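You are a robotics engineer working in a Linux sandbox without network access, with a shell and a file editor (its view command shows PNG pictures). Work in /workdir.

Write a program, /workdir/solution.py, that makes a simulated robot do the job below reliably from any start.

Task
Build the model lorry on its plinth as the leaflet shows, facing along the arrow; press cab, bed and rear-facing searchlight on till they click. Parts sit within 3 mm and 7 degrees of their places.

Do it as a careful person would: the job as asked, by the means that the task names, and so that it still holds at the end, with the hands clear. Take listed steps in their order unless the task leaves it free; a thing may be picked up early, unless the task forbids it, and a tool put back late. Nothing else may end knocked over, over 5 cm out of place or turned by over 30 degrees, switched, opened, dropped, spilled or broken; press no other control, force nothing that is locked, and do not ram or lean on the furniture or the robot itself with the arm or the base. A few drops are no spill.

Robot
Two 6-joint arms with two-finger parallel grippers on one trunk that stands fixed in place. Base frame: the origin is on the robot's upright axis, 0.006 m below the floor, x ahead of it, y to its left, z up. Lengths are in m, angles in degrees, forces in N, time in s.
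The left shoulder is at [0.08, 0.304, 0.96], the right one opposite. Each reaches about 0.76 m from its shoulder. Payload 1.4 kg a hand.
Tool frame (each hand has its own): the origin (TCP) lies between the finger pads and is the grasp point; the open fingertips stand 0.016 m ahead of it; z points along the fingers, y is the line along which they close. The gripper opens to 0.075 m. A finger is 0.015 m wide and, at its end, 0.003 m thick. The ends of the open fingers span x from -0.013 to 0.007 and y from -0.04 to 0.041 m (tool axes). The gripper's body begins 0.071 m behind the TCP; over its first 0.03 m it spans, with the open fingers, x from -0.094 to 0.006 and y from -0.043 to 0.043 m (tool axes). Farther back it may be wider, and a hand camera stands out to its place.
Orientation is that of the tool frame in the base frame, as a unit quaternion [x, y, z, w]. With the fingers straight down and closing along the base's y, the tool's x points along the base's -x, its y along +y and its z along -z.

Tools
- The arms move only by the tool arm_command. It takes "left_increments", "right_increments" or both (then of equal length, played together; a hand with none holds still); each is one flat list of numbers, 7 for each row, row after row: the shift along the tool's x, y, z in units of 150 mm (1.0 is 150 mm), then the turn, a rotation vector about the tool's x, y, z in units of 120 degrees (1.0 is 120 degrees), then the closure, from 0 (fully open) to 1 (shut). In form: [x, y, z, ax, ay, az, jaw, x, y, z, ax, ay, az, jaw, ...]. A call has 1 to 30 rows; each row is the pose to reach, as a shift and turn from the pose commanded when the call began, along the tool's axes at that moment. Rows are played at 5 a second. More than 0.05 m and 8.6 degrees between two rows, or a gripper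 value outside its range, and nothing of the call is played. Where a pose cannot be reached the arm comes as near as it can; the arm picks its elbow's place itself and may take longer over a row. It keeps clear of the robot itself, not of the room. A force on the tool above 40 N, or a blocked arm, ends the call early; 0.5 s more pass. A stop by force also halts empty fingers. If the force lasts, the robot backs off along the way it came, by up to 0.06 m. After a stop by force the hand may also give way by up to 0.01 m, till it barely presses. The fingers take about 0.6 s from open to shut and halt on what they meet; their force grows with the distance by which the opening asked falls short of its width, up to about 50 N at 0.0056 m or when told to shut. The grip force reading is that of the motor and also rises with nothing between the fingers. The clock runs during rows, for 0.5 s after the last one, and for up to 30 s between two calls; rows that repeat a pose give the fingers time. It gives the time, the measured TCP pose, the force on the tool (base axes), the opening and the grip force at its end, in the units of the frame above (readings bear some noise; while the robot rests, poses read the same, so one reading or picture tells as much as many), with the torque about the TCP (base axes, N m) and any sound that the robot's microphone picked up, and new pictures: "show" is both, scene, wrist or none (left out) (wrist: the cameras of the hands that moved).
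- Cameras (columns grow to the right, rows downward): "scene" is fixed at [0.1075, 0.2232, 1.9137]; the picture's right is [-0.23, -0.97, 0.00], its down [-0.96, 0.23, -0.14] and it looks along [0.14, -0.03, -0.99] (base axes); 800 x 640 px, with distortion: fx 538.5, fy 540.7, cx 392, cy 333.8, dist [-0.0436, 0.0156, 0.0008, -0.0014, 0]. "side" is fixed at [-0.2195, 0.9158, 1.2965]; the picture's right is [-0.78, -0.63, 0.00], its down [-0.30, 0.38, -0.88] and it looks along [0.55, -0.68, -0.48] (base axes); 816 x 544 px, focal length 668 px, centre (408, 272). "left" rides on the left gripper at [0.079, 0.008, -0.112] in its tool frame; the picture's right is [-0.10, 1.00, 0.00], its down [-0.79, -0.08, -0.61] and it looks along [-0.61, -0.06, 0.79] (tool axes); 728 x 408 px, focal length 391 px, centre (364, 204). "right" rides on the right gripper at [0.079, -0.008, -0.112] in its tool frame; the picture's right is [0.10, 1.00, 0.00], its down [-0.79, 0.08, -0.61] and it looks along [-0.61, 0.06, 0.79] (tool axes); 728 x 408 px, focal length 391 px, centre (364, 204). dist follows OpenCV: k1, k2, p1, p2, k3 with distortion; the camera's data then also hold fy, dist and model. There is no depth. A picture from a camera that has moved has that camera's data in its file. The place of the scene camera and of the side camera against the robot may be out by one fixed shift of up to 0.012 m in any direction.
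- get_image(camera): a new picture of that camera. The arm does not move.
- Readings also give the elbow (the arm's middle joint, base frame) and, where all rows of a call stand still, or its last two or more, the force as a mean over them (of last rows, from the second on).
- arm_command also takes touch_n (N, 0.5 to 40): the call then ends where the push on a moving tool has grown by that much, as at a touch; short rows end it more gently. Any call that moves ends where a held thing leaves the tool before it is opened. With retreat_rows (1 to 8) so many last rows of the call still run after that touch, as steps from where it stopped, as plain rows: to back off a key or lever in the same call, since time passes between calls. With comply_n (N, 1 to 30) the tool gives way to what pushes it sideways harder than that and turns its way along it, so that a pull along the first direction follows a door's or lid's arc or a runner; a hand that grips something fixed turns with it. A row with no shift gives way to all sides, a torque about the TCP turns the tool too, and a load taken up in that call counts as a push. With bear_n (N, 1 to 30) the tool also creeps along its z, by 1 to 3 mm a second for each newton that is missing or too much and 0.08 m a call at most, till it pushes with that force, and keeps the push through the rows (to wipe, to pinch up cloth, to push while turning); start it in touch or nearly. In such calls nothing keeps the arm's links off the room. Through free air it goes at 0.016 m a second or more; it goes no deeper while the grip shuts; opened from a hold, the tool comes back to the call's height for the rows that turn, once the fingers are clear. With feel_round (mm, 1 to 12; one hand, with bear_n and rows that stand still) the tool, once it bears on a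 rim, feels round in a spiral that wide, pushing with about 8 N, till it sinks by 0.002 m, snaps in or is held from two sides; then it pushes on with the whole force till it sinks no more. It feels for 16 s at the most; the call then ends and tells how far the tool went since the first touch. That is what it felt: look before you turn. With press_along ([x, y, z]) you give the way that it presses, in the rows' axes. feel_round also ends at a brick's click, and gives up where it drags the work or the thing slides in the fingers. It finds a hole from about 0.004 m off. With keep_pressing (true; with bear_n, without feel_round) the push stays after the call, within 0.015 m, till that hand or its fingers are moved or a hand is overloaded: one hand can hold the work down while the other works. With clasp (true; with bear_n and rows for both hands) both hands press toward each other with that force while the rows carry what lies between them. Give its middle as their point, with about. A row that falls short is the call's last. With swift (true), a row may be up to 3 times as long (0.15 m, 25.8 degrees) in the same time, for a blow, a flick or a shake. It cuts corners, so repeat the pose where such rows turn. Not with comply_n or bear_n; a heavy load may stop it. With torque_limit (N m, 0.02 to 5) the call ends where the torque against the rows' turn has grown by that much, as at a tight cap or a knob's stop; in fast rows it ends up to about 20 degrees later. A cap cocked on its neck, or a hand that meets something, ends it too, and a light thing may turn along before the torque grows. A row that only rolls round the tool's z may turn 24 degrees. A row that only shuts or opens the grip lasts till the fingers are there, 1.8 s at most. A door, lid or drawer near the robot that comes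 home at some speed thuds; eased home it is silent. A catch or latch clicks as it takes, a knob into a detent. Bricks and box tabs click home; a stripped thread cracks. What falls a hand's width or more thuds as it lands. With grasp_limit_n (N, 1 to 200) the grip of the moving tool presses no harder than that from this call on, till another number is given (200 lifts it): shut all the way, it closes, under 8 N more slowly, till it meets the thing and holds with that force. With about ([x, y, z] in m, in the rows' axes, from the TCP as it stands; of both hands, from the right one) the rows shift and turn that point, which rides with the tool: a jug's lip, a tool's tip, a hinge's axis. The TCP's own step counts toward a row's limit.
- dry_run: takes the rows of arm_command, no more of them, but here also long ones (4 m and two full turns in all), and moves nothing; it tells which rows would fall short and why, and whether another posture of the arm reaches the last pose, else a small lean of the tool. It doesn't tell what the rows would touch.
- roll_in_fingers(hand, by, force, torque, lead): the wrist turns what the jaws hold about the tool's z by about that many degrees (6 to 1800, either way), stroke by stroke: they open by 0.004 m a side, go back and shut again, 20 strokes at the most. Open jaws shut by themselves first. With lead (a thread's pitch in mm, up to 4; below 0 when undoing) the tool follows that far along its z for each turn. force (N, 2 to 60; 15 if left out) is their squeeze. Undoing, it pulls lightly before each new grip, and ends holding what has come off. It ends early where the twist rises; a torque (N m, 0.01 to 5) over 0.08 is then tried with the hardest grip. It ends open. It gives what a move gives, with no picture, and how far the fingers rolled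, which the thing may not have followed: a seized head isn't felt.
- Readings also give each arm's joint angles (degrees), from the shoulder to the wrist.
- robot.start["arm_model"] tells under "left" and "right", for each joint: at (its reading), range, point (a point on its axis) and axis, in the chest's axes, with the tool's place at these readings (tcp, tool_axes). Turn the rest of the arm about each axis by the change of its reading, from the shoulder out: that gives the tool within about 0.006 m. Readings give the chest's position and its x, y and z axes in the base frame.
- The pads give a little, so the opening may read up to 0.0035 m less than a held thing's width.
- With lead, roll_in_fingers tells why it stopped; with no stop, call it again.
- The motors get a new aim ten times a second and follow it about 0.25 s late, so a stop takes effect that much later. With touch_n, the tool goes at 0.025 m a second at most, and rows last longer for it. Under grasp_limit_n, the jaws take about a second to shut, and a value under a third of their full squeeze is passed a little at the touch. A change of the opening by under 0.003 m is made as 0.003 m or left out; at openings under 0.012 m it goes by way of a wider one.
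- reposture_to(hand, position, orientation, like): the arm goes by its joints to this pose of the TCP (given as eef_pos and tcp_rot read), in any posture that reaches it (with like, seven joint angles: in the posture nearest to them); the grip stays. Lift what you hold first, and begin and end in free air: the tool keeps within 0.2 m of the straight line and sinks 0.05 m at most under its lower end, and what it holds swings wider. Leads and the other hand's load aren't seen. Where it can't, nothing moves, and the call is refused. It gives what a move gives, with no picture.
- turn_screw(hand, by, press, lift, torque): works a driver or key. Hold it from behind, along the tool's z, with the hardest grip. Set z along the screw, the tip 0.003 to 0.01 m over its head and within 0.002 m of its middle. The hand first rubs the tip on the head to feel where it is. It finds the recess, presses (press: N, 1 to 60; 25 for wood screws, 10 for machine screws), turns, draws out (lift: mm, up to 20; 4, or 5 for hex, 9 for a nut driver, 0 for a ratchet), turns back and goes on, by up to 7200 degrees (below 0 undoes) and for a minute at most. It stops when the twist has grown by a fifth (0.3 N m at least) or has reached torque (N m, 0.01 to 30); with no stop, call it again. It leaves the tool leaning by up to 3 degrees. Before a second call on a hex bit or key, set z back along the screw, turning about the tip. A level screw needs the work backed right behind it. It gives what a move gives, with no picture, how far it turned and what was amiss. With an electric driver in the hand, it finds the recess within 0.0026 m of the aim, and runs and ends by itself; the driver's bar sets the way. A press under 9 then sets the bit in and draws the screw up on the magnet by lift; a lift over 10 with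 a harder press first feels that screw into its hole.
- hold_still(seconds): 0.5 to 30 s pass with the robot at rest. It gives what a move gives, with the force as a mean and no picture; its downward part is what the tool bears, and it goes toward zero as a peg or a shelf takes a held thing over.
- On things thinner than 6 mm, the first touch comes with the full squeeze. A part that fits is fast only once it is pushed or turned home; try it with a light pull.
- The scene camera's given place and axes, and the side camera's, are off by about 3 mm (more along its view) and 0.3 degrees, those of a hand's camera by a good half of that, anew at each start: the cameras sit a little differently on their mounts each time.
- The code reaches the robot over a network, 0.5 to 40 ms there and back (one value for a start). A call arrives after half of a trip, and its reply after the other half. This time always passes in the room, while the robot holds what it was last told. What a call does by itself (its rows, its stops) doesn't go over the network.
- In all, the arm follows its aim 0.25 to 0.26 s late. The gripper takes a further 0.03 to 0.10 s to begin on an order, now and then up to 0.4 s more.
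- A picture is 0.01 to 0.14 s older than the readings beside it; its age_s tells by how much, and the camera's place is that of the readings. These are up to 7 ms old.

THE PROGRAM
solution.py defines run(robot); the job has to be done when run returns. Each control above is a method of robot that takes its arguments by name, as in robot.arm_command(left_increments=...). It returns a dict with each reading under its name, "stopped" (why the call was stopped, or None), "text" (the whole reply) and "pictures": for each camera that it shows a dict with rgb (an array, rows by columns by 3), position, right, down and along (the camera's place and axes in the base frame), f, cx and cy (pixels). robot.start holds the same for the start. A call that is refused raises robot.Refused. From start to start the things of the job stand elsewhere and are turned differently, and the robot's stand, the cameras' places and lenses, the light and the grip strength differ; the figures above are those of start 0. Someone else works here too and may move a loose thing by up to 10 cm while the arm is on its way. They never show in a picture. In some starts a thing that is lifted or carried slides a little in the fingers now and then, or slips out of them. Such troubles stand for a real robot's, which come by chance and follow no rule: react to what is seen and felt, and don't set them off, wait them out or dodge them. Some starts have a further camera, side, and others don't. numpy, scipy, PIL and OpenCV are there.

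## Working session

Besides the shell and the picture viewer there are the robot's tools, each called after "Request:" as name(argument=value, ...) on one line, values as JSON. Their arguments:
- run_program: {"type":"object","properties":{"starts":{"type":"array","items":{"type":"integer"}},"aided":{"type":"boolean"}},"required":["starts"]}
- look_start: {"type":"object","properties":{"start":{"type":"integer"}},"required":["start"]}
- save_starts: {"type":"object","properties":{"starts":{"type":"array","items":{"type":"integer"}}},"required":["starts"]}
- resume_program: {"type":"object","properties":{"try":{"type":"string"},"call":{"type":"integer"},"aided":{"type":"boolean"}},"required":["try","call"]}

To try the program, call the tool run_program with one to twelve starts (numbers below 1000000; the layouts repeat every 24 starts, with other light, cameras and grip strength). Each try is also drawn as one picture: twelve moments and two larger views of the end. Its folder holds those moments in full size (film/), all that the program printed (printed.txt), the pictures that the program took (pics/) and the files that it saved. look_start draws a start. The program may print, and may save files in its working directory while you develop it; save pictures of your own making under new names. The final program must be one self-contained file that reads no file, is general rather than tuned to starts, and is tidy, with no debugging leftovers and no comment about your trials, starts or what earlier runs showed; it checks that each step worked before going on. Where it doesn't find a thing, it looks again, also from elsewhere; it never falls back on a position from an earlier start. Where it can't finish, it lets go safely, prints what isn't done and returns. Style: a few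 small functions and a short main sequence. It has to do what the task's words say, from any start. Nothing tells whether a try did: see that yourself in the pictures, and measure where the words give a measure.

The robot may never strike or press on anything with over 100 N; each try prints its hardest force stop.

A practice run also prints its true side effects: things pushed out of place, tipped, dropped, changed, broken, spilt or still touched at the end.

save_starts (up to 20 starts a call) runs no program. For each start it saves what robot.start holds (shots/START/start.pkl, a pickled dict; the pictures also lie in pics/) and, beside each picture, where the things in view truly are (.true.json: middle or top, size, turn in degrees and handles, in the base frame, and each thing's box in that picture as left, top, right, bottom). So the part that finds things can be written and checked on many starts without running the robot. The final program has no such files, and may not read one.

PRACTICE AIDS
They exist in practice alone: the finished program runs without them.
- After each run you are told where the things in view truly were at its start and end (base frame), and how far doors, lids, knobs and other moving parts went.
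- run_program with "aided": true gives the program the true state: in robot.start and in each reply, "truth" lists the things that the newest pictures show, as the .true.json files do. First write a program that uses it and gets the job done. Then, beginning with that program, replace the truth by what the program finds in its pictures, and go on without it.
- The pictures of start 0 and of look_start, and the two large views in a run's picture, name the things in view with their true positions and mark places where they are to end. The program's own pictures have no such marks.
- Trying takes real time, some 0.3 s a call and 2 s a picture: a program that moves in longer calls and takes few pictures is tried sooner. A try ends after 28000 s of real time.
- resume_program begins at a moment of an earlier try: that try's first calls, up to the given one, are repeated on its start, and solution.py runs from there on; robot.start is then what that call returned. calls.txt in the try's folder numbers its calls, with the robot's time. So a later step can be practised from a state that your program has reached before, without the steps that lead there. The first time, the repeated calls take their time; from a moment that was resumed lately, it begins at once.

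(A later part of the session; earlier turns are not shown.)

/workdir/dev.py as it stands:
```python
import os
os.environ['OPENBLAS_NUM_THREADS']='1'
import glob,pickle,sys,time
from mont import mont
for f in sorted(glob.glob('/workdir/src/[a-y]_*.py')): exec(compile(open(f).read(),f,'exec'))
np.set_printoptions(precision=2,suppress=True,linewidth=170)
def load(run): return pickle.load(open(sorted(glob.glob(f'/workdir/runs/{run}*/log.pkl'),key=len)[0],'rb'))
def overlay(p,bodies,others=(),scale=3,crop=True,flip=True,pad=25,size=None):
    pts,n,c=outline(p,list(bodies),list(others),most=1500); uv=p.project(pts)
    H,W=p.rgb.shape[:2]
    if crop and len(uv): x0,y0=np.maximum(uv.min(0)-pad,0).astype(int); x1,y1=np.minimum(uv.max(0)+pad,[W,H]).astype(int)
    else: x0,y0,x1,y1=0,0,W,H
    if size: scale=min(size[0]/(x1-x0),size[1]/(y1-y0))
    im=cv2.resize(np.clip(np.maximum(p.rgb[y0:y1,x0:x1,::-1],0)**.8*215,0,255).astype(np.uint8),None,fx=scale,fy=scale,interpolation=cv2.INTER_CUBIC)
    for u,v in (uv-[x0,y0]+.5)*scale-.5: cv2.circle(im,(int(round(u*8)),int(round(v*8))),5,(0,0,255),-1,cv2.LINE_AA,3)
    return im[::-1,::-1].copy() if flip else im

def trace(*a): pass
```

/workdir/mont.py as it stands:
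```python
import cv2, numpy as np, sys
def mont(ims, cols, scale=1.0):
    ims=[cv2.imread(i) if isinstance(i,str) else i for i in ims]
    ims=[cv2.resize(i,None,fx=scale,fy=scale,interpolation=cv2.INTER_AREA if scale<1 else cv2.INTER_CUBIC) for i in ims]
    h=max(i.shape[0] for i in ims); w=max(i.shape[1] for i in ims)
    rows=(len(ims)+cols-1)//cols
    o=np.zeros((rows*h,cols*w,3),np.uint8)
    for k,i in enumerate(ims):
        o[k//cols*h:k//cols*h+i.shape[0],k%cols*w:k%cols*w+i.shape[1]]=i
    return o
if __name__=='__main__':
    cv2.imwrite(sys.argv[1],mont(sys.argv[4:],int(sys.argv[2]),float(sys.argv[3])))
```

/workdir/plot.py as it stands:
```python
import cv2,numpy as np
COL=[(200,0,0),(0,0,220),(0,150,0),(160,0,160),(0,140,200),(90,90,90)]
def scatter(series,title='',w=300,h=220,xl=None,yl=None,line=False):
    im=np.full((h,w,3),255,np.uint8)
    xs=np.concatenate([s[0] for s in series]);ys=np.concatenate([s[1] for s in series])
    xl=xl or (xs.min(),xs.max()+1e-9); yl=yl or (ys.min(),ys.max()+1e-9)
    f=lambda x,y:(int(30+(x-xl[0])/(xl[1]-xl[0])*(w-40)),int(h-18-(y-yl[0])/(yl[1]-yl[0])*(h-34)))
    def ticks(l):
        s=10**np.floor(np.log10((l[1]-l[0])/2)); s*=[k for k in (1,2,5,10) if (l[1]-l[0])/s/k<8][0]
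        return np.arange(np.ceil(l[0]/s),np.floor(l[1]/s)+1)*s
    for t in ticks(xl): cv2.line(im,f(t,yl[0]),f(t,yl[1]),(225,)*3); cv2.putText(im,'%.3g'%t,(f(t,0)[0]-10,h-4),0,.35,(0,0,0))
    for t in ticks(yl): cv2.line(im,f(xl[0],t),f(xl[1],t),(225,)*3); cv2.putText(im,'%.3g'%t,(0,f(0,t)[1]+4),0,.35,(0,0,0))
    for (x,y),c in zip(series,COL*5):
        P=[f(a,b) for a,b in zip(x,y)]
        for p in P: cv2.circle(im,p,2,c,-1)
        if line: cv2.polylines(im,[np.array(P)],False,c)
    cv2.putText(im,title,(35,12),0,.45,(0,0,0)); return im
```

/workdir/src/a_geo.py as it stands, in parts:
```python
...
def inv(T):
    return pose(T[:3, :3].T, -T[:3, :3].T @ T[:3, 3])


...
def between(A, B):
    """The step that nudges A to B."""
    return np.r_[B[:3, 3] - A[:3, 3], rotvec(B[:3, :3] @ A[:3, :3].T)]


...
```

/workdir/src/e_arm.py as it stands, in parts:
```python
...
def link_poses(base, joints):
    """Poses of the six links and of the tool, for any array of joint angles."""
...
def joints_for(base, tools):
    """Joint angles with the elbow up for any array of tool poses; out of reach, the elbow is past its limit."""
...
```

```bash
cd /workdir && cut -c1-190 runs/009_start0/log.txt; grep -v find runs/009_start1/log.txt | cut -c1-190; cat > an1.py <<'E'
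from dev import *
from plot import scatter
from scipy.optimize import least_squares
ims=[]; D=[pickle.load(open(f'runs/009_start{s}/data.pkl','rb')) for s in (0,1)]
dg=np.degrees
for tag in ('one','two','pulse'):
    for j in range(6):
        S=[]
        for d in D:
            x=np.array([(dg(e[1][2]-e[1][0])[j],dg(e[2][0]-e[1][0])[j]) for e in d if e[0]==tag]); S.append((x[:,0],x[:,1]))
        ims.append(scatter(S,f'{tag} J{j+1}',280,250))
R=[]
for d in D:
    E=[e for e in d if e[0]=='cam']; base=np.array([60,300 if E[0][4]=='left' else -300,960.]); r=[]
    for e in E:
        seen,cov,P,M,joints,loc=e[3]; T=P@inv(seen)@inv(M); r.append(np.r_[dg(joints_for(base,T)-e[2][0]),dg(e[2][1]-e[2][0]),between(link_poses(base,joints)[-1],T)[:3],between(link_poses(base,e[2][0]+E[0][3][4]-E[0][2][0])[-1],T)[:3]])
    r=np.array(r); R.append(r); print(r.std(0))
for j in range(6): ims.append(scatter([(r[:,6+j],r[:,j]-r[:,j].mean()) for r in R],f'true-read vs lag J{j+1}',280,250))
cv2.imwrite('v/a.png',mont(ims,6))
E
python3 an1.py
```

```text
   1    2   !! left joints allow a turn about the tool's z of: [130.0, -130.0]
   2    4   !! right joints allow a turn about the tool's z of: [130.0, -130.0]
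   3    8   find s plinth 0.53 0.41 0.19 [424.7 209.6 752.8] [-0. -0.  1.]
   3   10   find s leaflet 0.63 0.14 0.13 [612.6 307.3 742.8] [0.8 0.  0.5]
   3   11   find s paint bottle 0.28 0.27 0.27 [ 904.3 -193.3  740.2] [-0. -0.  1.]
   3   13   find s chassis 0.66 0.21 0.14 [260.5 465.6 765.3] [ 0. -0.  1.]
   3   14   find s bed 0.51 0.28 0.22 [366.4  24.3 739.7] [-0.  0.  1.]
   3   16   find s slotted block 0.28 0.28 0.15 [577.3 -90.4 739.9] [0. 0. 1.]
   3   17   find s cab 0.54 0.37 0.34 [ 339.4 -168.5  762.8] [-1.   0.   0.1]
   3   18   find s spare wheel 0.55 0.55 0.55 [118.2 509.7 746.6] [ 0. -0.  1.]
   3   19   find s axle 0.65 0.65 0.65 [461.  466.3 760.7] [0. 0. 1.]
   3   20   find s axle 0.65 0.65 0.63 [271.5 190.1 760.2] [-0. -0.  1.]
   3   21   find s axle 0.63 0.63 0.13 [461.2 639.  760.9] [-0.  0.  1.]
   3   22   find s bonnet 0.59 0.59 0.37 [ 463.4 -307.5  740.1] [-0. -0.  1.]
   3   23   find s radiator 0.42 0.26 0.10 [586.7  37.2 740.4] [-0. -0.  1.]
   3   24   find s searchlight 0.30 0.15 0.11 [ 569.5 -268.6  756.9] [-1.  -0.   0.1]
   4   33   !! left joints allow a turn about the tool's z of: [200.0, -50.0]
   5   34   see l plinth 0.95 1514 [-7.3  3.9  9.4  0.9 -0.3  0.9]
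   6   37   !! left joints allow a turn about the tool's z of: [100.0, -140.0]
   7   38   !! left joints allow a turn about the tool's z of: [50.0, -180.0]
   8   39   see l plinth 0.98 1644 [-12.4 -21.2 -13.   -3.    2.   -0.2]
   9   40   !! left joints allow a turn about the tool's z of: [0.0, -240.0]
  10   41   see l plinth 0.95 1502 [ 2.1 -1.2  3.4 -0.5 -0.5  0.5]
  11   44   !! left joints allow a turn about the tool's z of: [160.0, -80.0]
  12   45   !! left joints allow a turn about the tool's z of: [170.0, -70.0]
  13   45   see l plinth 0.98 1345 [ 0.6 -1.1  0.3 -0.2 -0.1  0.3]
  14   47   !! left joints allow a turn about the tool's z of: [230.0, -10.0]
  15   48   see l plinth 0.95 1057 [-1.6 -0.2  1.1  0.1 -0.1 -0.5]
  15   48 calibrated left [ 0.8  0.2  0.4  2.  -1.2 -0.2 -0.1 -0.1  0.1 -0.2  0.  -0.   0.  -0.   0.   0.1  0.1 -0.  -0.1] 745.63 [406.4 209.9 758.4]
  16   50   !! left joints allow a turn about the tool's z of: [130.0, -130.0]
  17   52   !! right joints allow a turn about the tool's z of: [30.0, -210.0]
  18   53   !! right joints allow a turn about the tool's z of: [10.0, -80.0]
  19   54   see r plinth 0.99 1591 [ 9.3  3.6 17.7  2.8 -3.4 -0.3]
  20   55   !! right joints allow a turn about the tool's z of: [10.0, -10.0]
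  21   56   see r plinth 0.99 1137 [ 0.5  1.6 -0.6 -0.  -0.1  0.2]
  22   58   !! right joints allow a turn about the tool's z of: [160.0, -70.0]
  23   60   !! right joints allow a turn about the tool's z of: [20.0, 0.0]
  24   61   see r plinth 0.93 1129 [-1.9  1.9  3.1 -0.2 -0.1  0.1]
  25   63   !! right joints allow a turn about the tool's z of: [230.0, 0.0]
  26   64   see r plinth 0.92 1737 [-0.6 -1.2  0.4 -0.1  0.1 -0.2]
  27   67   !! right joints allow a turn about the tool's z of: [150.0, -90.0]
  28   70   !! right joints allow a turn about the tool's z of: [30.0, -210.0]
  29   71   see r plinth 0.94 1793 [-3.4 -1.2 -0.3  0.1 -0.   0.2]
  29   71 calibrated right [-0.2  0.9 -0.2  2.7  0.2  1.4  0.  -0.  -0.2  0.1 -0.2  0.   0.   0.   0.   0.1  0.  -0.  -0.1] 745.23 [402.4 202.7 758. ]
  30   74   !! right joints allow a turn about the tool's z of: [130.0, -120.0]
  30   74 q0 [-26.1  34.2  88.1  58.2   0.1  49.8]
  31   77   !! left joints allow a turn about the tool's z of: [60.0, -170.0]
  32   78   !! left joints allow a turn about the tool's z of: [60.0, -170.0]
  33   78   see l plinth 0.93 973 [ 1.5 -0.2  1.  -0.1 -0.3 -0.1]
  34   78   !! left joints allow a turn about the tool's z of: [60.0, -170.0]
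  36   79   !! left joints allow a turn about the tool's z of: [60.0, -170.0]
  38   80   !! left joints allow a turn about the tool's z of: [60.0, -170.0]
  40   81   !! left joints allow a turn about the tool's z of: [60.0, -170.0]
  42   82   !! left joints allow a turn about the tool's z of: [60.0, -180.0]
  44   83   !! left joints allow a turn about the tool's z of: [60.0, -170.0]
  46   84   !! left joints allow a turn about the tool's z of: [60.0, -170.0]
  48   85   !! left joints allow a turn about the tool's z of: [60.0, -170.0]
  50   86   !! left joints allow a turn about the tool's z of: [60.0, -170.0]
  52   87   !! left joints allow a turn about the tool's z of: [60.0, -170.0]
  54   88   !! left joints allow a turn about the tool's z of: [60.0, -170.0]
  56   88   !! left joints allow a turn about the tool's z of: [60.0, -170.0]
  58   89   !! left joints allow a turn about the tool's z of: [60.0, -170.0]
  60   90   !! left joints allow a turn about the tool's z of: [60.0, -170.0]
  62   91   !! left joints allow a turn about the tool's z of: [60.0, -180.0]
  64   92   !! left joints allow a turn about the tool's z of: [60.0, -180.0]
  66   93   !! left joints allow a turn about the tool's z of: [60.0, -180.0]
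  68   94   !! left joints allow a turn about the tool's z of: [60.0, -180.0]
  70   95   !! left joints allow a turn about the tool's z of: [60.0, -180.0]
  72   96   !! left joints allow a turn about the tool's z of: [60.0, -170.0]
  74   96   !! left joints allow a turn about the tool's z of: [60.0, -170.0]
  76   97   !! left joints allow a turn about the tool's z of: [60.0, -180.0]
  78   98   !! left joints allow a turn about the tool's z of: [60.0, -170.0]
  80   99   !! left joints allow a turn about the tool's z of: [60.0, -180.0]
  82  100   !! left joints allow a turn about the tool's z of: [60.0, -170.0]
  84  101   !! left joints allow a turn about the tool's z of: [60.0, -170.0]
  86  102   !! left joints allow a turn about the tool's z of: [60.0, -170.0]
  88  103   !! left joints allow a turn about the tool's z of: [60.0, -180.0]
  90  104   !! left joints allow a turn about the tool's z of: [60.0, -170.0]
  92  105   !! left joints allow a turn about the tool's z of: [60.0, -180.0]
  94  106   !! left joints allow a turn about the tool's z of: [60.0, -180.0]
  96  107   !! left joints allow a turn about the tool's z of: [60.0, -180.0]
  98  107   !! left joints allow a turn about the tool's z of: [60.0, -170.0]
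 100  108   !! left joints allow a turn about the tool's z of: [60.0, -170.0]
 102  109   !! left joints allow a turn about the tool's z of: [60.0, -170.0]
 104  110   !! left joints allow a turn about the tool's z of: [60.0, -170.0]
 106  111   !! left joints allow a turn about the tool's z of: [60.0, -170.0]
 108  112   !! left joints allow a turn about the tool's z of: [60.0, -170.0]
 110  113   !! left joints allow a turn about the tool's z of: [60.0, -170.0]
 112  113   !! left joints allow a turn about the tool's z of: [60.0, -170.0]
 114  114   !! left joints allow a turn about the tool's z of: [60.0, -180.0]
 116  115   !! left joints allow a turn about the tool's z of: [60.0, -170.0]
 118  116   !! left joints allow a turn about the tool's z of: [60.0, -170.0]
 120  117   !! left joints allow a turn about the tool's z of: [60.0, -180.0]
 122  118   !! left joints allow a turn about the tool's z of: [60.0, -180.0]
 124  118   !! left joints allow a turn about the tool's z of: [60.0, -180.0]
 126  119   !! left joints allow a turn about the tool's z of: [60.0, -170.0]
 128  120   !! left joints allow a turn about the tool's z of: [60.0, -170.0]
 130  121   !! left joints allow a turn about the tool's z of: [60.0, -170.0]
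 132  122   !! left joints allow a turn about the tool's z of: [60.0, -170.0]
 134  122   !! left joints allow a turn about the tool's z of: [60.0, -170.0]
 136  123   !! left joints allow a turn about the tool's z of: [60.0, -170.0]
 138  124   !! left joints allow a turn about the tool's z of: [60.0, -170.0]
 140  125   !! left joints allow a turn about the tool's z of: [60.0, -180.0]
 142  126   !! left joints allow a turn about the tool's z of: [60.0, -170.0]
 144  127   !! left joints allow a turn about the tool's z of: [60.0, -170.0]
 146  128   !! left joints allow a turn about the tool's z of: [60.0, -170.0]
 148  128   !! left joints allow a turn about the tool's z of: [60.0, -170.0]
 150  129   !! left joints allow a turn about the tool's z of: [60.0, -180.0]
 152  130   !! left joints allow a turn about the tool's z of: [60.0, -170.0]
 154  131   !! left joints allow a turn about the tool's z of: [60.0, -170.0]
 155  132   !! left joints allow a turn about the tool's z of: [70.0, -170.0]
 156  132   !! left joints allow a turn about the tool's z of: [60.0, -170.0]
 157  132   !! left joints allow a turn about the tool's z of: [60.0, -180.0]
 158  133   !! left joints allow a turn about the tool's z of: [70.0, -170.0]
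 159  133   !! left joints allow a turn about the tool's z of: [60.0, -170.0]
 160  134   !! left joints allow a turn about the tool's z of: [60.0, -170.0]
 161  134   !! left joints allow a turn about the tool's z of: [60.0, -180.0]
 162  134   !! left joints allow a turn about the tool's z of: [60.0, -180.0]
 163  135   !! left joints allow a turn about the tool's z of: [60.0, -170.0]
 164  135   !! left joints allow a turn about the tool's z of: [60.0, -170.0]
 165  135   !! left joints allow a turn about the tool's z of: [70.0, -170.0]
 166  136   !! left joints allow a turn about the tool's z of: [60.0, -180.0]
 167  136   !! left joints allow a turn about the tool's z of: [70.0, -170.0]
 168  136   !! left joints allow a turn about the tool's z of: [60.0, -170.0]
 169  137   !! left joints allow a turn about the tool's z of: [60.0, -170.0]
 170  137   !! left joints allow a turn about the tool's z of: [60.0, -170.0]
 171  138   !! left joints allow a turn about the tool's z of: [60.0, -170.0]
 172  138   !! left joints allow a turn about the tool's z of: [60.0, -170.0]
 173  138   !! left joints allow a turn about the tool's z of: [60.0, -170.0]
 174  139   !! left joints allow a turn about the tool's z of: [60.0, -170.0]
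 175  139   !! left joints allow a turn about the tool's z of: [70.0, -170.0]
 176  139   !! left joints allow a turn about the tool's z of: [60.0, -170.0]
 177  140   !! left joints allow a turn about the tool's z of: [60.0, -170.0]
 178  140   !! left joints allow a turn about the tool's z of: [60.0, -180.0]
 179  140   !! left joints allow a turn about the tool's z of: [60.0, -180.0]
 180  141   !! left joints allow a turn about the tool's z of: [60.0, -170.0]
 181  141   !! left joints allow a turn about the tool's z of: [60.0, -170.0]
 182  141   !! left joints allow a turn about the tool's z of: [60.0, -170.0]
 183  142   !! left joints allow a turn about the tool's z of: [60.0, -170.0]
 184  143   !! left joints allow a turn about the tool's z of: [60.0, -170.0]
 185  143   !! left joints allow a turn about the tool's z of: [60.0, -180.0]
 186  143   !! left joints allow a turn about the tool's z of: [60.0, -170.0]
 187  144   !! left joints allow a turn about the tool's z of: [60.0, -170.0]
 188  144   !! left joints allow a turn about the tool's z of: [60.0, -170.0]
 189  144   !! left joints allow a turn about the tool's z of: [60.0, -180.0]
 190  145   !! left joints allow a turn about the tool's z of: [70.0, -170.0]
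 191  145   !! left joints allow a turn about the tool's z of: [60.0, -170.0]
 192  145   !! left joints allow a turn about the tool's z of: [60.0, -170.0]
 193  146   !! left joints allow a turn about the tool's z of: [70.0, -170.0]
 194  146   !! left joints allow a turn about the tool's z of: [60.0, -170.0]
 195  147   !! left joints allow a turn about the tool's z of: [60.0, -170.0]
 196  147   !! left joints allow a turn about the tool's z of: [60.0, -180.0]
 197  148   !! left joints allow a turn about the tool's z of: [70.0, -170.0]
 198  148   !! left joints allow a turn about the tool's z of: [60.0, -170.0]
 199  149   !! left joints allow a turn about the tool's z of: [60.0, -180.0]
 200  149   !! left joints allow a turn about the tool's z of: [60.0, -180.0]
 201  150   !! left joints allow a turn about the tool's z of: [60.0, -170.0]
 202  150   !! left joints allow a turn about the tool's z of: [70.0, -170.0]
 203  150   !! left joints allow a turn about the tool's z of: [60.0, -170.0]
 204  151   !! left joints allow a turn about the tool's z of: [60.0, -170.0]
 205  151   !! left joints allow a turn about the tool's z of: [60.0, -170.0]
 206  151   !! left joints allow a turn about the tool's z of: [60.0, -170.0]
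 207  152   !! left joints allow a turn about the tool's z of: [60.0, -170.0]
 208  152   !! left joints allow a turn about the tool's z of: [60.0, -170.0]
 209  153   !! left joints allow a turn about the tool's z of: [60.0, -170.0]
 210  153   !! left joints allow a turn about the tool's z of: [70.0, -170.0]
 211  153   !! left joints allow a turn about the tool's z of: [60.0, -170.0]
 212  154   !! left joints allow a turn about the tool's z of: [70.0, -170.0]
 213  154   !! left joints allow a turn about the tool's z of: [60.0, -170.0]
 214  155   !! left joints allow a turn about the tool's z of: [70.0, -170.0]
 215  155   !! left joints allow a turn about the tool's z of: [70.0, -170.0]
 216  155   !! left joints allow a turn about the tool's z of: [60.0, -170.0]
 217  156   !! left joints allow a turn about the tool's z of: [60.0, -170.0]
 218  156   !! left joints allow a turn about the tool's z of: [60.0, -170.0]
 219  156   !! left joints allow a turn about the tool's z of: [70.0, -170.0]
 220  157   !! left joints allow a turn about the tool's z of: [70.0, -170.0]
 221  157   !! left joints allow a turn about the tool's z of: [60.0, -170.0]
 222  158   !! left joints allow a turn about the tool's z of: [60.0, -170.0]
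 223  158   !! left joints allow a turn about the tool's z of: [70.0, -170.0]
 224  158   !! left joints allow a turn about the tool's z of: [60.0, -170.0]
 225  159   !! left joints allow a turn about the tool's z of: [70.0, -170.0]
 226  159   !! left joints allow a turn about the tool's z of: [60.0, -170.0]
 227  160   !! left joints allow a turn about the tool's z of: [70.0, -170.0]
 228  160   !! left joints allow a turn about the tool's z of: [60.0, -170.0]
 229  161   !! left joints allow a turn about the tool's z of: [70.0, -170.0]
 230  161   !! left joints allow a turn about the tool's z of: [60.0, -170.0]
 231  161   !! left joints allow a turn about the tool's z of: [60.0, -170.0]
 232  162   !! left joints allow a turn about the tool's z of: [60.0, -170.0]
 233  162   !! left joints allow a turn about the tool's z of: [60.0, -170.0]
 234  162   !! left joints allow a turn about the tool's z of: [60.0, -180.0]
 235  163   !! left joints allow a turn about the tool's z of: [60.0, -170.0]
 236  163   !! left joints allow a turn about the tool's z of: [60.0, -170.0]
 237  163   !! left joints allow a turn about the tool's z of: [60.0, -170.0]
< truncated lines 194-624 >
...s allow a turn about the tool's z of: [180.0, -60.0]
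 273  182   !! right joints allow a turn about the tool's z of: [180.0, -60.0]
 274  183   !! right joints allow a turn about the tool's z of: [180.0, -60.0]
 275  184   !! right joints allow a turn about the tool's z of: [180.0, -60.0]
 276  184   !! right joints allow a turn about the tool's z of: [180.0, -60.0]
 277  185   !! right joints allow a turn about the tool's z of: [180.0, -60.0]
 278  185   !! right joints allow a turn about the tool's z of: [180.0, -60.0]
 279  186   !! right joints allow a turn about the tool's z of: [180.0, -60.0]
 280  186   !! right joints allow a turn about the tool's z of: [180.0, -60.0]
 281  187   !! right joints allow a turn about the tool's z of: [180.0, -60.0]
 282  188   !! right joints allow a turn about the tool's z of: [180.0, -60.0]
 283  188   !! right joints allow a turn about the tool's z of: [180.0, -60.0]
 284  189   !! right joints allow a turn about the tool's z of: [180.0, -60.0]
 285  190   !! right joints allow a turn about the tool's z of: [180.0, -60.0]
 286  190   !! right joints allow a turn about the tool's z of: [180.0, -60.0]
 287  191   !! right joints allow a turn about the tool's z of: [180.0, -60.0]
 288  191   !! right joints allow a turn about the tool's z of: [180.0, -60.0]
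 289  192   !! right joints allow a turn about the tool's z of: [180.0, -60.0]
 290  192   !! right joints allow a turn about the tool's z of: [170.0, -60.0]
 291  193   !! right joints allow a turn about the tool's z of: [180.0, -60.0]
 292  194   !! right joints allow a turn about the tool's z of: [180.0, -60.0]
 293  194   !! right joints allow a turn about the tool's z of: [180.0, -60.0]
 294  195   !! right joints allow a turn about the tool's z of: [180.0, -60.0]
 295  196   !! right joints allow a turn about the tool's z of: [180.0, -60.0]
 296  196   !! right joints allow a turn about the tool's z of: [180.0, -60.0]
 297  197   !! right joints allow a turn about the tool's z of: [180.0, -60.0]
 298  197   !! right joints allow a turn about the tool's z of: [180.0, -60.0]
 299  198   !! right joints allow a turn about the tool's z of: [180.0, -60.0]
 300  198   !! right joints allow a turn about the tool's z of: [180.0, -60.0]
 301  199   !! right joints allow a turn about the tool's z of: [180.0, -60.0]
 302  200   !! right joints allow a turn about the tool's z of: [180.0, -60.0]
 303  200   !! right joints allow a turn about the tool's z of: [180.0, -60.0]
 304  201   !! right joints allow a turn about the tool's z of: [180.0, -60.0]
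 305  202   !! right joints allow a turn about the tool's z of: [180.0, -60.0]
 306  202   !! right joints allow a turn about the tool's z of: [180.0, -60.0]
 307  203   !! right joints allow a turn about the tool's z of: [180.0, -60.0]
 308  203   !! right joints allow a turn about the tool's z of: [180.0, -60.0]
 309  204   !! right joints allow a turn about the tool's z of: [180.0, -60.0]
 310  204   !! right joints allow a turn about the tool's z of: [180.0, -60.0]
 311  205   !! right joints allow a turn about the tool's z of: [180.0, -60.0]
 312  205   !! right joints allow a turn about the tool's z of: [180.0, -60.0]
 313  206   !! right joints allow a turn about the tool's z of: [180.0, -60.0]
 314  207   !! right joints allow a turn about the tool's z of: [180.0, -60.0]
 315  207   !! right joints allow a turn about the tool's z of: [180.0, -60.0]
 316  208   !! right joints allow a turn about the tool's z of: [180.0, -60.0]
 317  208   !! right joints allow a turn about the tool's z of: [180.0, -60.0]
 318  209   !! right joints allow a turn about the tool's z of: [180.0, -60.0]
 319  209   !! right joints allow a turn about the tool's z of: [180.0, -60.0]
 320  210   !! right joints allow a turn about the tool's z of: [180.0, -60.0]
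 321  211   !! right joints allow a turn about the tool's z of: [180.0, -60.0]
 322  211   !! right joints allow a turn about the tool's z of: [180.0, -60.0]
 323  212   !! right joints allow a turn about the tool's z of: [180.0, -60.0]
 324  212   !! right joints allow a turn about the tool's z of: [180.0, -60.0]
 325  213   !! right joints allow a turn about the tool's z of: [180.0, -60.0]
 326  213   !! right joints allow a turn about the tool's z of: [180.0, -60.0]
 327  214   !! right joints allow a turn about the tool's z of: [180.0, -60.0]
 328  214   !! right joints allow a turn about the tool's z of: [180.0, -60.0]
 329  215   !! right joints allow a turn about the tool's z of: [180.0, -60.0]
 330  215   !! right joints allow a turn about the tool's z of: [180.0, -60.0]
 331  216   !! right joints allow a turn about the tool's z of: [180.0, -60.0]
 332  217   !! right joints allow a turn about the tool's z of: [180.0, -60.0]
 333  217   !! right joints allow a turn about the tool's z of: [180.0, -60.0]
 334  218   !! right joints allow a turn about the tool's z of: [180.0, -60.0]
 335  219   !! right joints allow a turn about the tool's z of: [180.0, -60.0]
 336  219   !! right joints allow a turn about the tool's z of: [180.0, -60.0]
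 337  220   !! right joints allow a turn about the tool's z of: [180.0, -60.0]
 338  220   !! right joints allow a turn about the tool's z of: [180.0, -60.0]
 339  221   !! right joints allow a turn about the tool's z of: [180.0, -60.0]
 340  221   !! right joints allow a turn about the tool's z of: [180.0, -60.0]
 341  222   !! right joints allow a turn about the tool's z of: [180.0, -60.0]
 342  222   !! right joints allow a turn about the tool's z of: [180.0, -60.0]
 343  223   !! right joints allow a turn about the tool's z of: [180.0, -60.0]
 344  224   !! right joints allow a turn about the tool's z of: [180.0, -60.0]
 345  224   !! right joints allow a turn about the tool's z of: [180.0, -60.0]
 346  225   !! right joints allow a turn about the tool's z of: [180.0, -60.0]
 347  226   !! right joints allow a turn about the tool's z of: [180.0, -60.0]
 348  226   !! right joints allow a turn about the tool's z of: [180.0, -60.0]
 349  227   !! right joints allow a turn about the tool's z of: [180.0, -60.0]
 350  227   !! right joints allow a turn about the tool's z of: [180.0, -60.0]
 351  228   !! right joints allow a turn about the tool's z of: [180.0, -60.0]
 352  228   !! right joints allow a turn about the tool's z of: [180.0, -60.0]
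 353  229   !! right joints allow a turn about the tool's z of: [180.0, -60.0]
 354  229   !! right joints allow a turn about the tool's z of: [180.0, -60.0]
 355  230   !! right joints allow a turn about the tool's z of: [180.0, -60.0]
 356  230   !! right joints allow a turn about the tool's z of: [180.0, -60.0]
 357  231   !! right joints allow a turn about the tool's z of: [180.0, -60.0]
 358  231   !! right joints allow a turn about the tool's z of: [180.0, -60.0]
 359  232   !! right joints allow a turn about the tool's z of: [180.0, -60.0]
 360  233   !! right joints allow a turn about the tool's z of: [180.0, -60.0]
 361  233   !! right joints allow a turn about the tool's z of: [180.0, -60.0]
 362  234   !! right joints allow a turn about the tool's z of: [180.0, -60.0]
 363  234   !! right joints allow a turn about the tool's z of: [180.0, -60.0]
 364  235   !! right joints allow a turn about the tool's z of: [180.0, -60.0]
 365  235   !! right joints allow a turn about the tool's z of: [180.0, -60.0]
 366  236   !! right joints allow a turn about the tool's z of: [180.0, -60.0]
 367  236   !! right joints allow a turn about the tool's z of: [180.0, -60.0]
 368  237   !! right joints allow a turn about the tool's z of: [180.0, -60.0]
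 369  237   !! right joints allow a turn about the tool's z of: [180.0, -60.0]
 370  237   !! right joints allow a turn about the tool's z of: [180.0, -60.0]
 371  238   !! right joints allow a turn about the tool's z of: [180.0, -60.0]
 372  238   !! right joints allow a turn about the tool's z of: [180.0, -60.0]
 373  239   !! right joints allow a turn about the tool's z of: [180.0, -60.0]
 374  239   !! right joints allow a turn about the tool's z of: [180.0, -60.0]
 375  240   !! right joints allow a turn about the tool's z of: [180.0, -60.0]
 376  240   !! right joints allow a turn about the tool's z of: [180.0, -60.0]
 377  241   !! right joints allow a turn about the tool's z of: [180.0, -60.0]
 378  241   !! right joints allow a turn about the tool's z of: [180.0, -60.0]
 379  241   !! right joints allow a turn about the tool's z of: [180.0, -60.0]
 380  242   !! right joints allow a turn about the tool's z of: [180.0, -60.0]
 381  242   !! right joints allow a turn about the tool's z of: [180.0, -60.0]
 382  243   !! right joints allow a turn about the tool's z of: [180.0, -60.0]
 383  243   !! right joints allow a turn about the tool's z of: [180.0, -60.0]
 384  244   !! right joints allow a turn about the tool's z of: [180.0, -60.0]
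 385  244   !! right joints allow a turn about the tool's z of: [180.0, -60.0]
 386  245   !! right joints allow a turn about the tool's z of: [180.0, -60.0]
 387  245   !! right joints allow a turn about the tool's z of: [180.0, -60.0]
 388  246   !! right joints allow a turn about the tool's z of: [180.0, -60.0]
 389  246   !! right joints allow a turn about the tool's z of: [180.0, -60.0]
 390  247   !! right joints allow a turn about the tool's z of: [180.0, -60.0]
 391  247   !! right joints allow a turn about the tool's z of: [180.0, -60.0]
 392  247   !! right joints allow a turn about the tool's z of: [180.0, -60.0]
 393  248   !! right joints allow a turn about the tool's z of: [180.0, -60.0]
 394  248   !! right joints allow a turn about the tool's z of: [180.0, -60.0]
 395  249   !! right joints allow a turn about the tool's z of: [180.0, -60.0]
 396  249   !! right joints allow a turn about the tool's z of: [180.0, -60.0]
 397  250   !! right joints allow a turn about the tool's z of: [180.0, -60.0]
 398  250   !! right joints allow a turn about the tool's z of: [180.0, -60.0]
 399  250   !! right joints allow a turn about the tool's z of: [180.0, -60.0]
 400  251   !! right joints allow a turn about the tool's z of: [180.0, -60.0]
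 401  251   !! right joints allow a turn about the tool's z of: [180.0, -60.0]
 402  252   !! right joints allow a turn about the tool's z of: [180.0, -60.0]
 403  252   !! right joints allow a turn about the tool's z of: [180.0, -60.0]
 404  252   !! right joints allow a turn about the tool's z of: [180.0, -60.0]
 405  253   !! right joints allow a turn about the tool's z of: [180.0, -60.0]
 406  253   !! right joints allow a turn about the tool's z of: [180.0, -60.0]
 407  254   !! right joints allow a turn about the tool's z of: [180.0, -60.0]
 408  254   !! right joints allow a turn about the tool's z of: [180.0, -60.0]
 409  255   !! right joints allow a turn about the tool's z of: [180.0, -60.0]
 410  255   !! right joints allow a turn about the tool's z of: [180.0, -60.0]
 411  256   !! right joints allow a turn about the tool's z of: [180.0, -60.0]
 412  256   !! right joints allow a turn about the tool's z of: [180.0, -60.0]
 413  257   !! right joints allow a turn about the tool's z of: [180.0, -60.0]
 414  257   !! right joints allow a turn about the tool's z of: [180.0, -60.0]
 415  257   !! right joints allow a turn about the tool's z of: [180.0, -60.0]
 416  258   !! right joints allow a turn about the tool's z of: [180.0, -60.0]
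 417  258   !! right joints allow a turn about the tool's z of: [180.0, -60.0]
 418  259   !! right joints allow a turn about the tool's z of: [180.0, -60.0]
 419  259   !! right joints allow a turn about the tool's z of: [180.0, -60.0]
 420  260   !! right joints allow a turn about the tool's z of: [180.0, -60.0]
 421  260   !! right joints allow a turn about the tool's z of: [180.0, -60.0]
 422  260   !! right joints allow a turn about the tool's z of: [180.0, -60.0]
 423  261   !! right joints allow a turn about the tool's z of: [180.0, -60.0]
 424  261   !! right joints allow a turn about the tool's z of: [180.0, -60.0]
 425  262   !! right joints allow a turn about the tool's z of: [180.0, -60.0]
 426  262   !! right joints allow a turn about the tool's z of: [180.0, -60.0]
 427  263   !! right joints allow a turn about the tool's z of: [180.0, -60.0]
 428  263   !! right joints allow a turn about the tool's z of: [180.0, -60.0]
 429  263   !! right joints allow a turn about the tool's z of: [180.0, -60.0]
 430  264   !! right joints allow a turn about the tool's z of: [180.0, -60.0]
 431  264   !! right joints allow a turn about the tool's z of: [180.0, -60.0]
 432  265   !! right joints allow a turn about the tool's z of: [180.0, -60.0]
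 433  265   !! right joints allow a turn about the tool's z of: [180.0, -60.0]
 434  266   !! right joints allow a turn about the tool's z of: [180.0, -60.0]
 435  266   !! right joints allow a turn about the tool's z of: [180.0, -60.0]
 436  267   !! right joints allow a turn about the tool's z of: [180.0, -60.0]
 437  267   !! right joints allow a turn about the tool's z of: [180.0, -60.0]
 438  268   !! right joints allow a turn about the tool's z of: [180.0, -60.0]
 439  268   !! right joints allow a turn about the tool's z of: [180.0, -60.0]
 440  268   !! right joints allow a turn about the tool's z of: [180.0, -60.0]
 441  269   !! right joints allow a turn about the tool's z of: [180.0, -60.0]
 442  269   !! right joints allow a turn about the tool's z of: [180.0, -60.0]
 443  270   !! right joints allow a turn about the tool's z of: [180.0, -60.0]
 444  270   !! right joints allow a turn about the tool's z of: [180.0, -60.0]
 445  271   !! right joints allow a turn about the tool's z of: [180.0, -60.0]
 446  271   !! right joints allow a turn about the tool's z of: [180.0, -60.0]
 447  272   !! right joints allow a turn about the tool's z of: [180.0, -60.0]
 448  272   !! right joints allow a turn about the tool's z of: [180.0, -60.0]
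 449  272   !! right joints allow a turn about the tool's z of: [180.0, -60.0]
 450  273   !! right joints allow a turn about the tool's z of: [180.0, -60.0]
 451  273   !! right joints allow a turn about the tool's z of: [180.0, -60.0]
 452  274   !! right joints allow a turn about the tool's z of: [180.0, -60.0]
 453  274   !! right joints allow a turn about the tool's z of: [180.0, -60.0]
 454  275   !! right joints allow a turn about the tool's z of: [180.0, -60.0]
 455  275   !! right joints allow a turn about the tool's z of: [180.0, -60.0]
 456  275   !! right joints allow a turn about the tool's z of: [180.0, -60.0]
 457  276   !! right joints allow a turn about the tool's z of: [180.0, -60.0]
 458  276   !! right joints allow a turn about the tool's z of: [180.0, -60.0]
 458  276 END cpu 26
[0.11 0.05 0.04 0.06 0.06 0.04 0.18 0.71 0.41 0.31 0.39 0.28 0.26 0.51 0.41 0.3  0.76 0.41]
[0.11 0.04 0.05 0.06 0.05 0.04 0.12 0.72 0.56 0.35 0.32 0.38 0.25 0.37 0.24 0.49 0.68 0.24]
```

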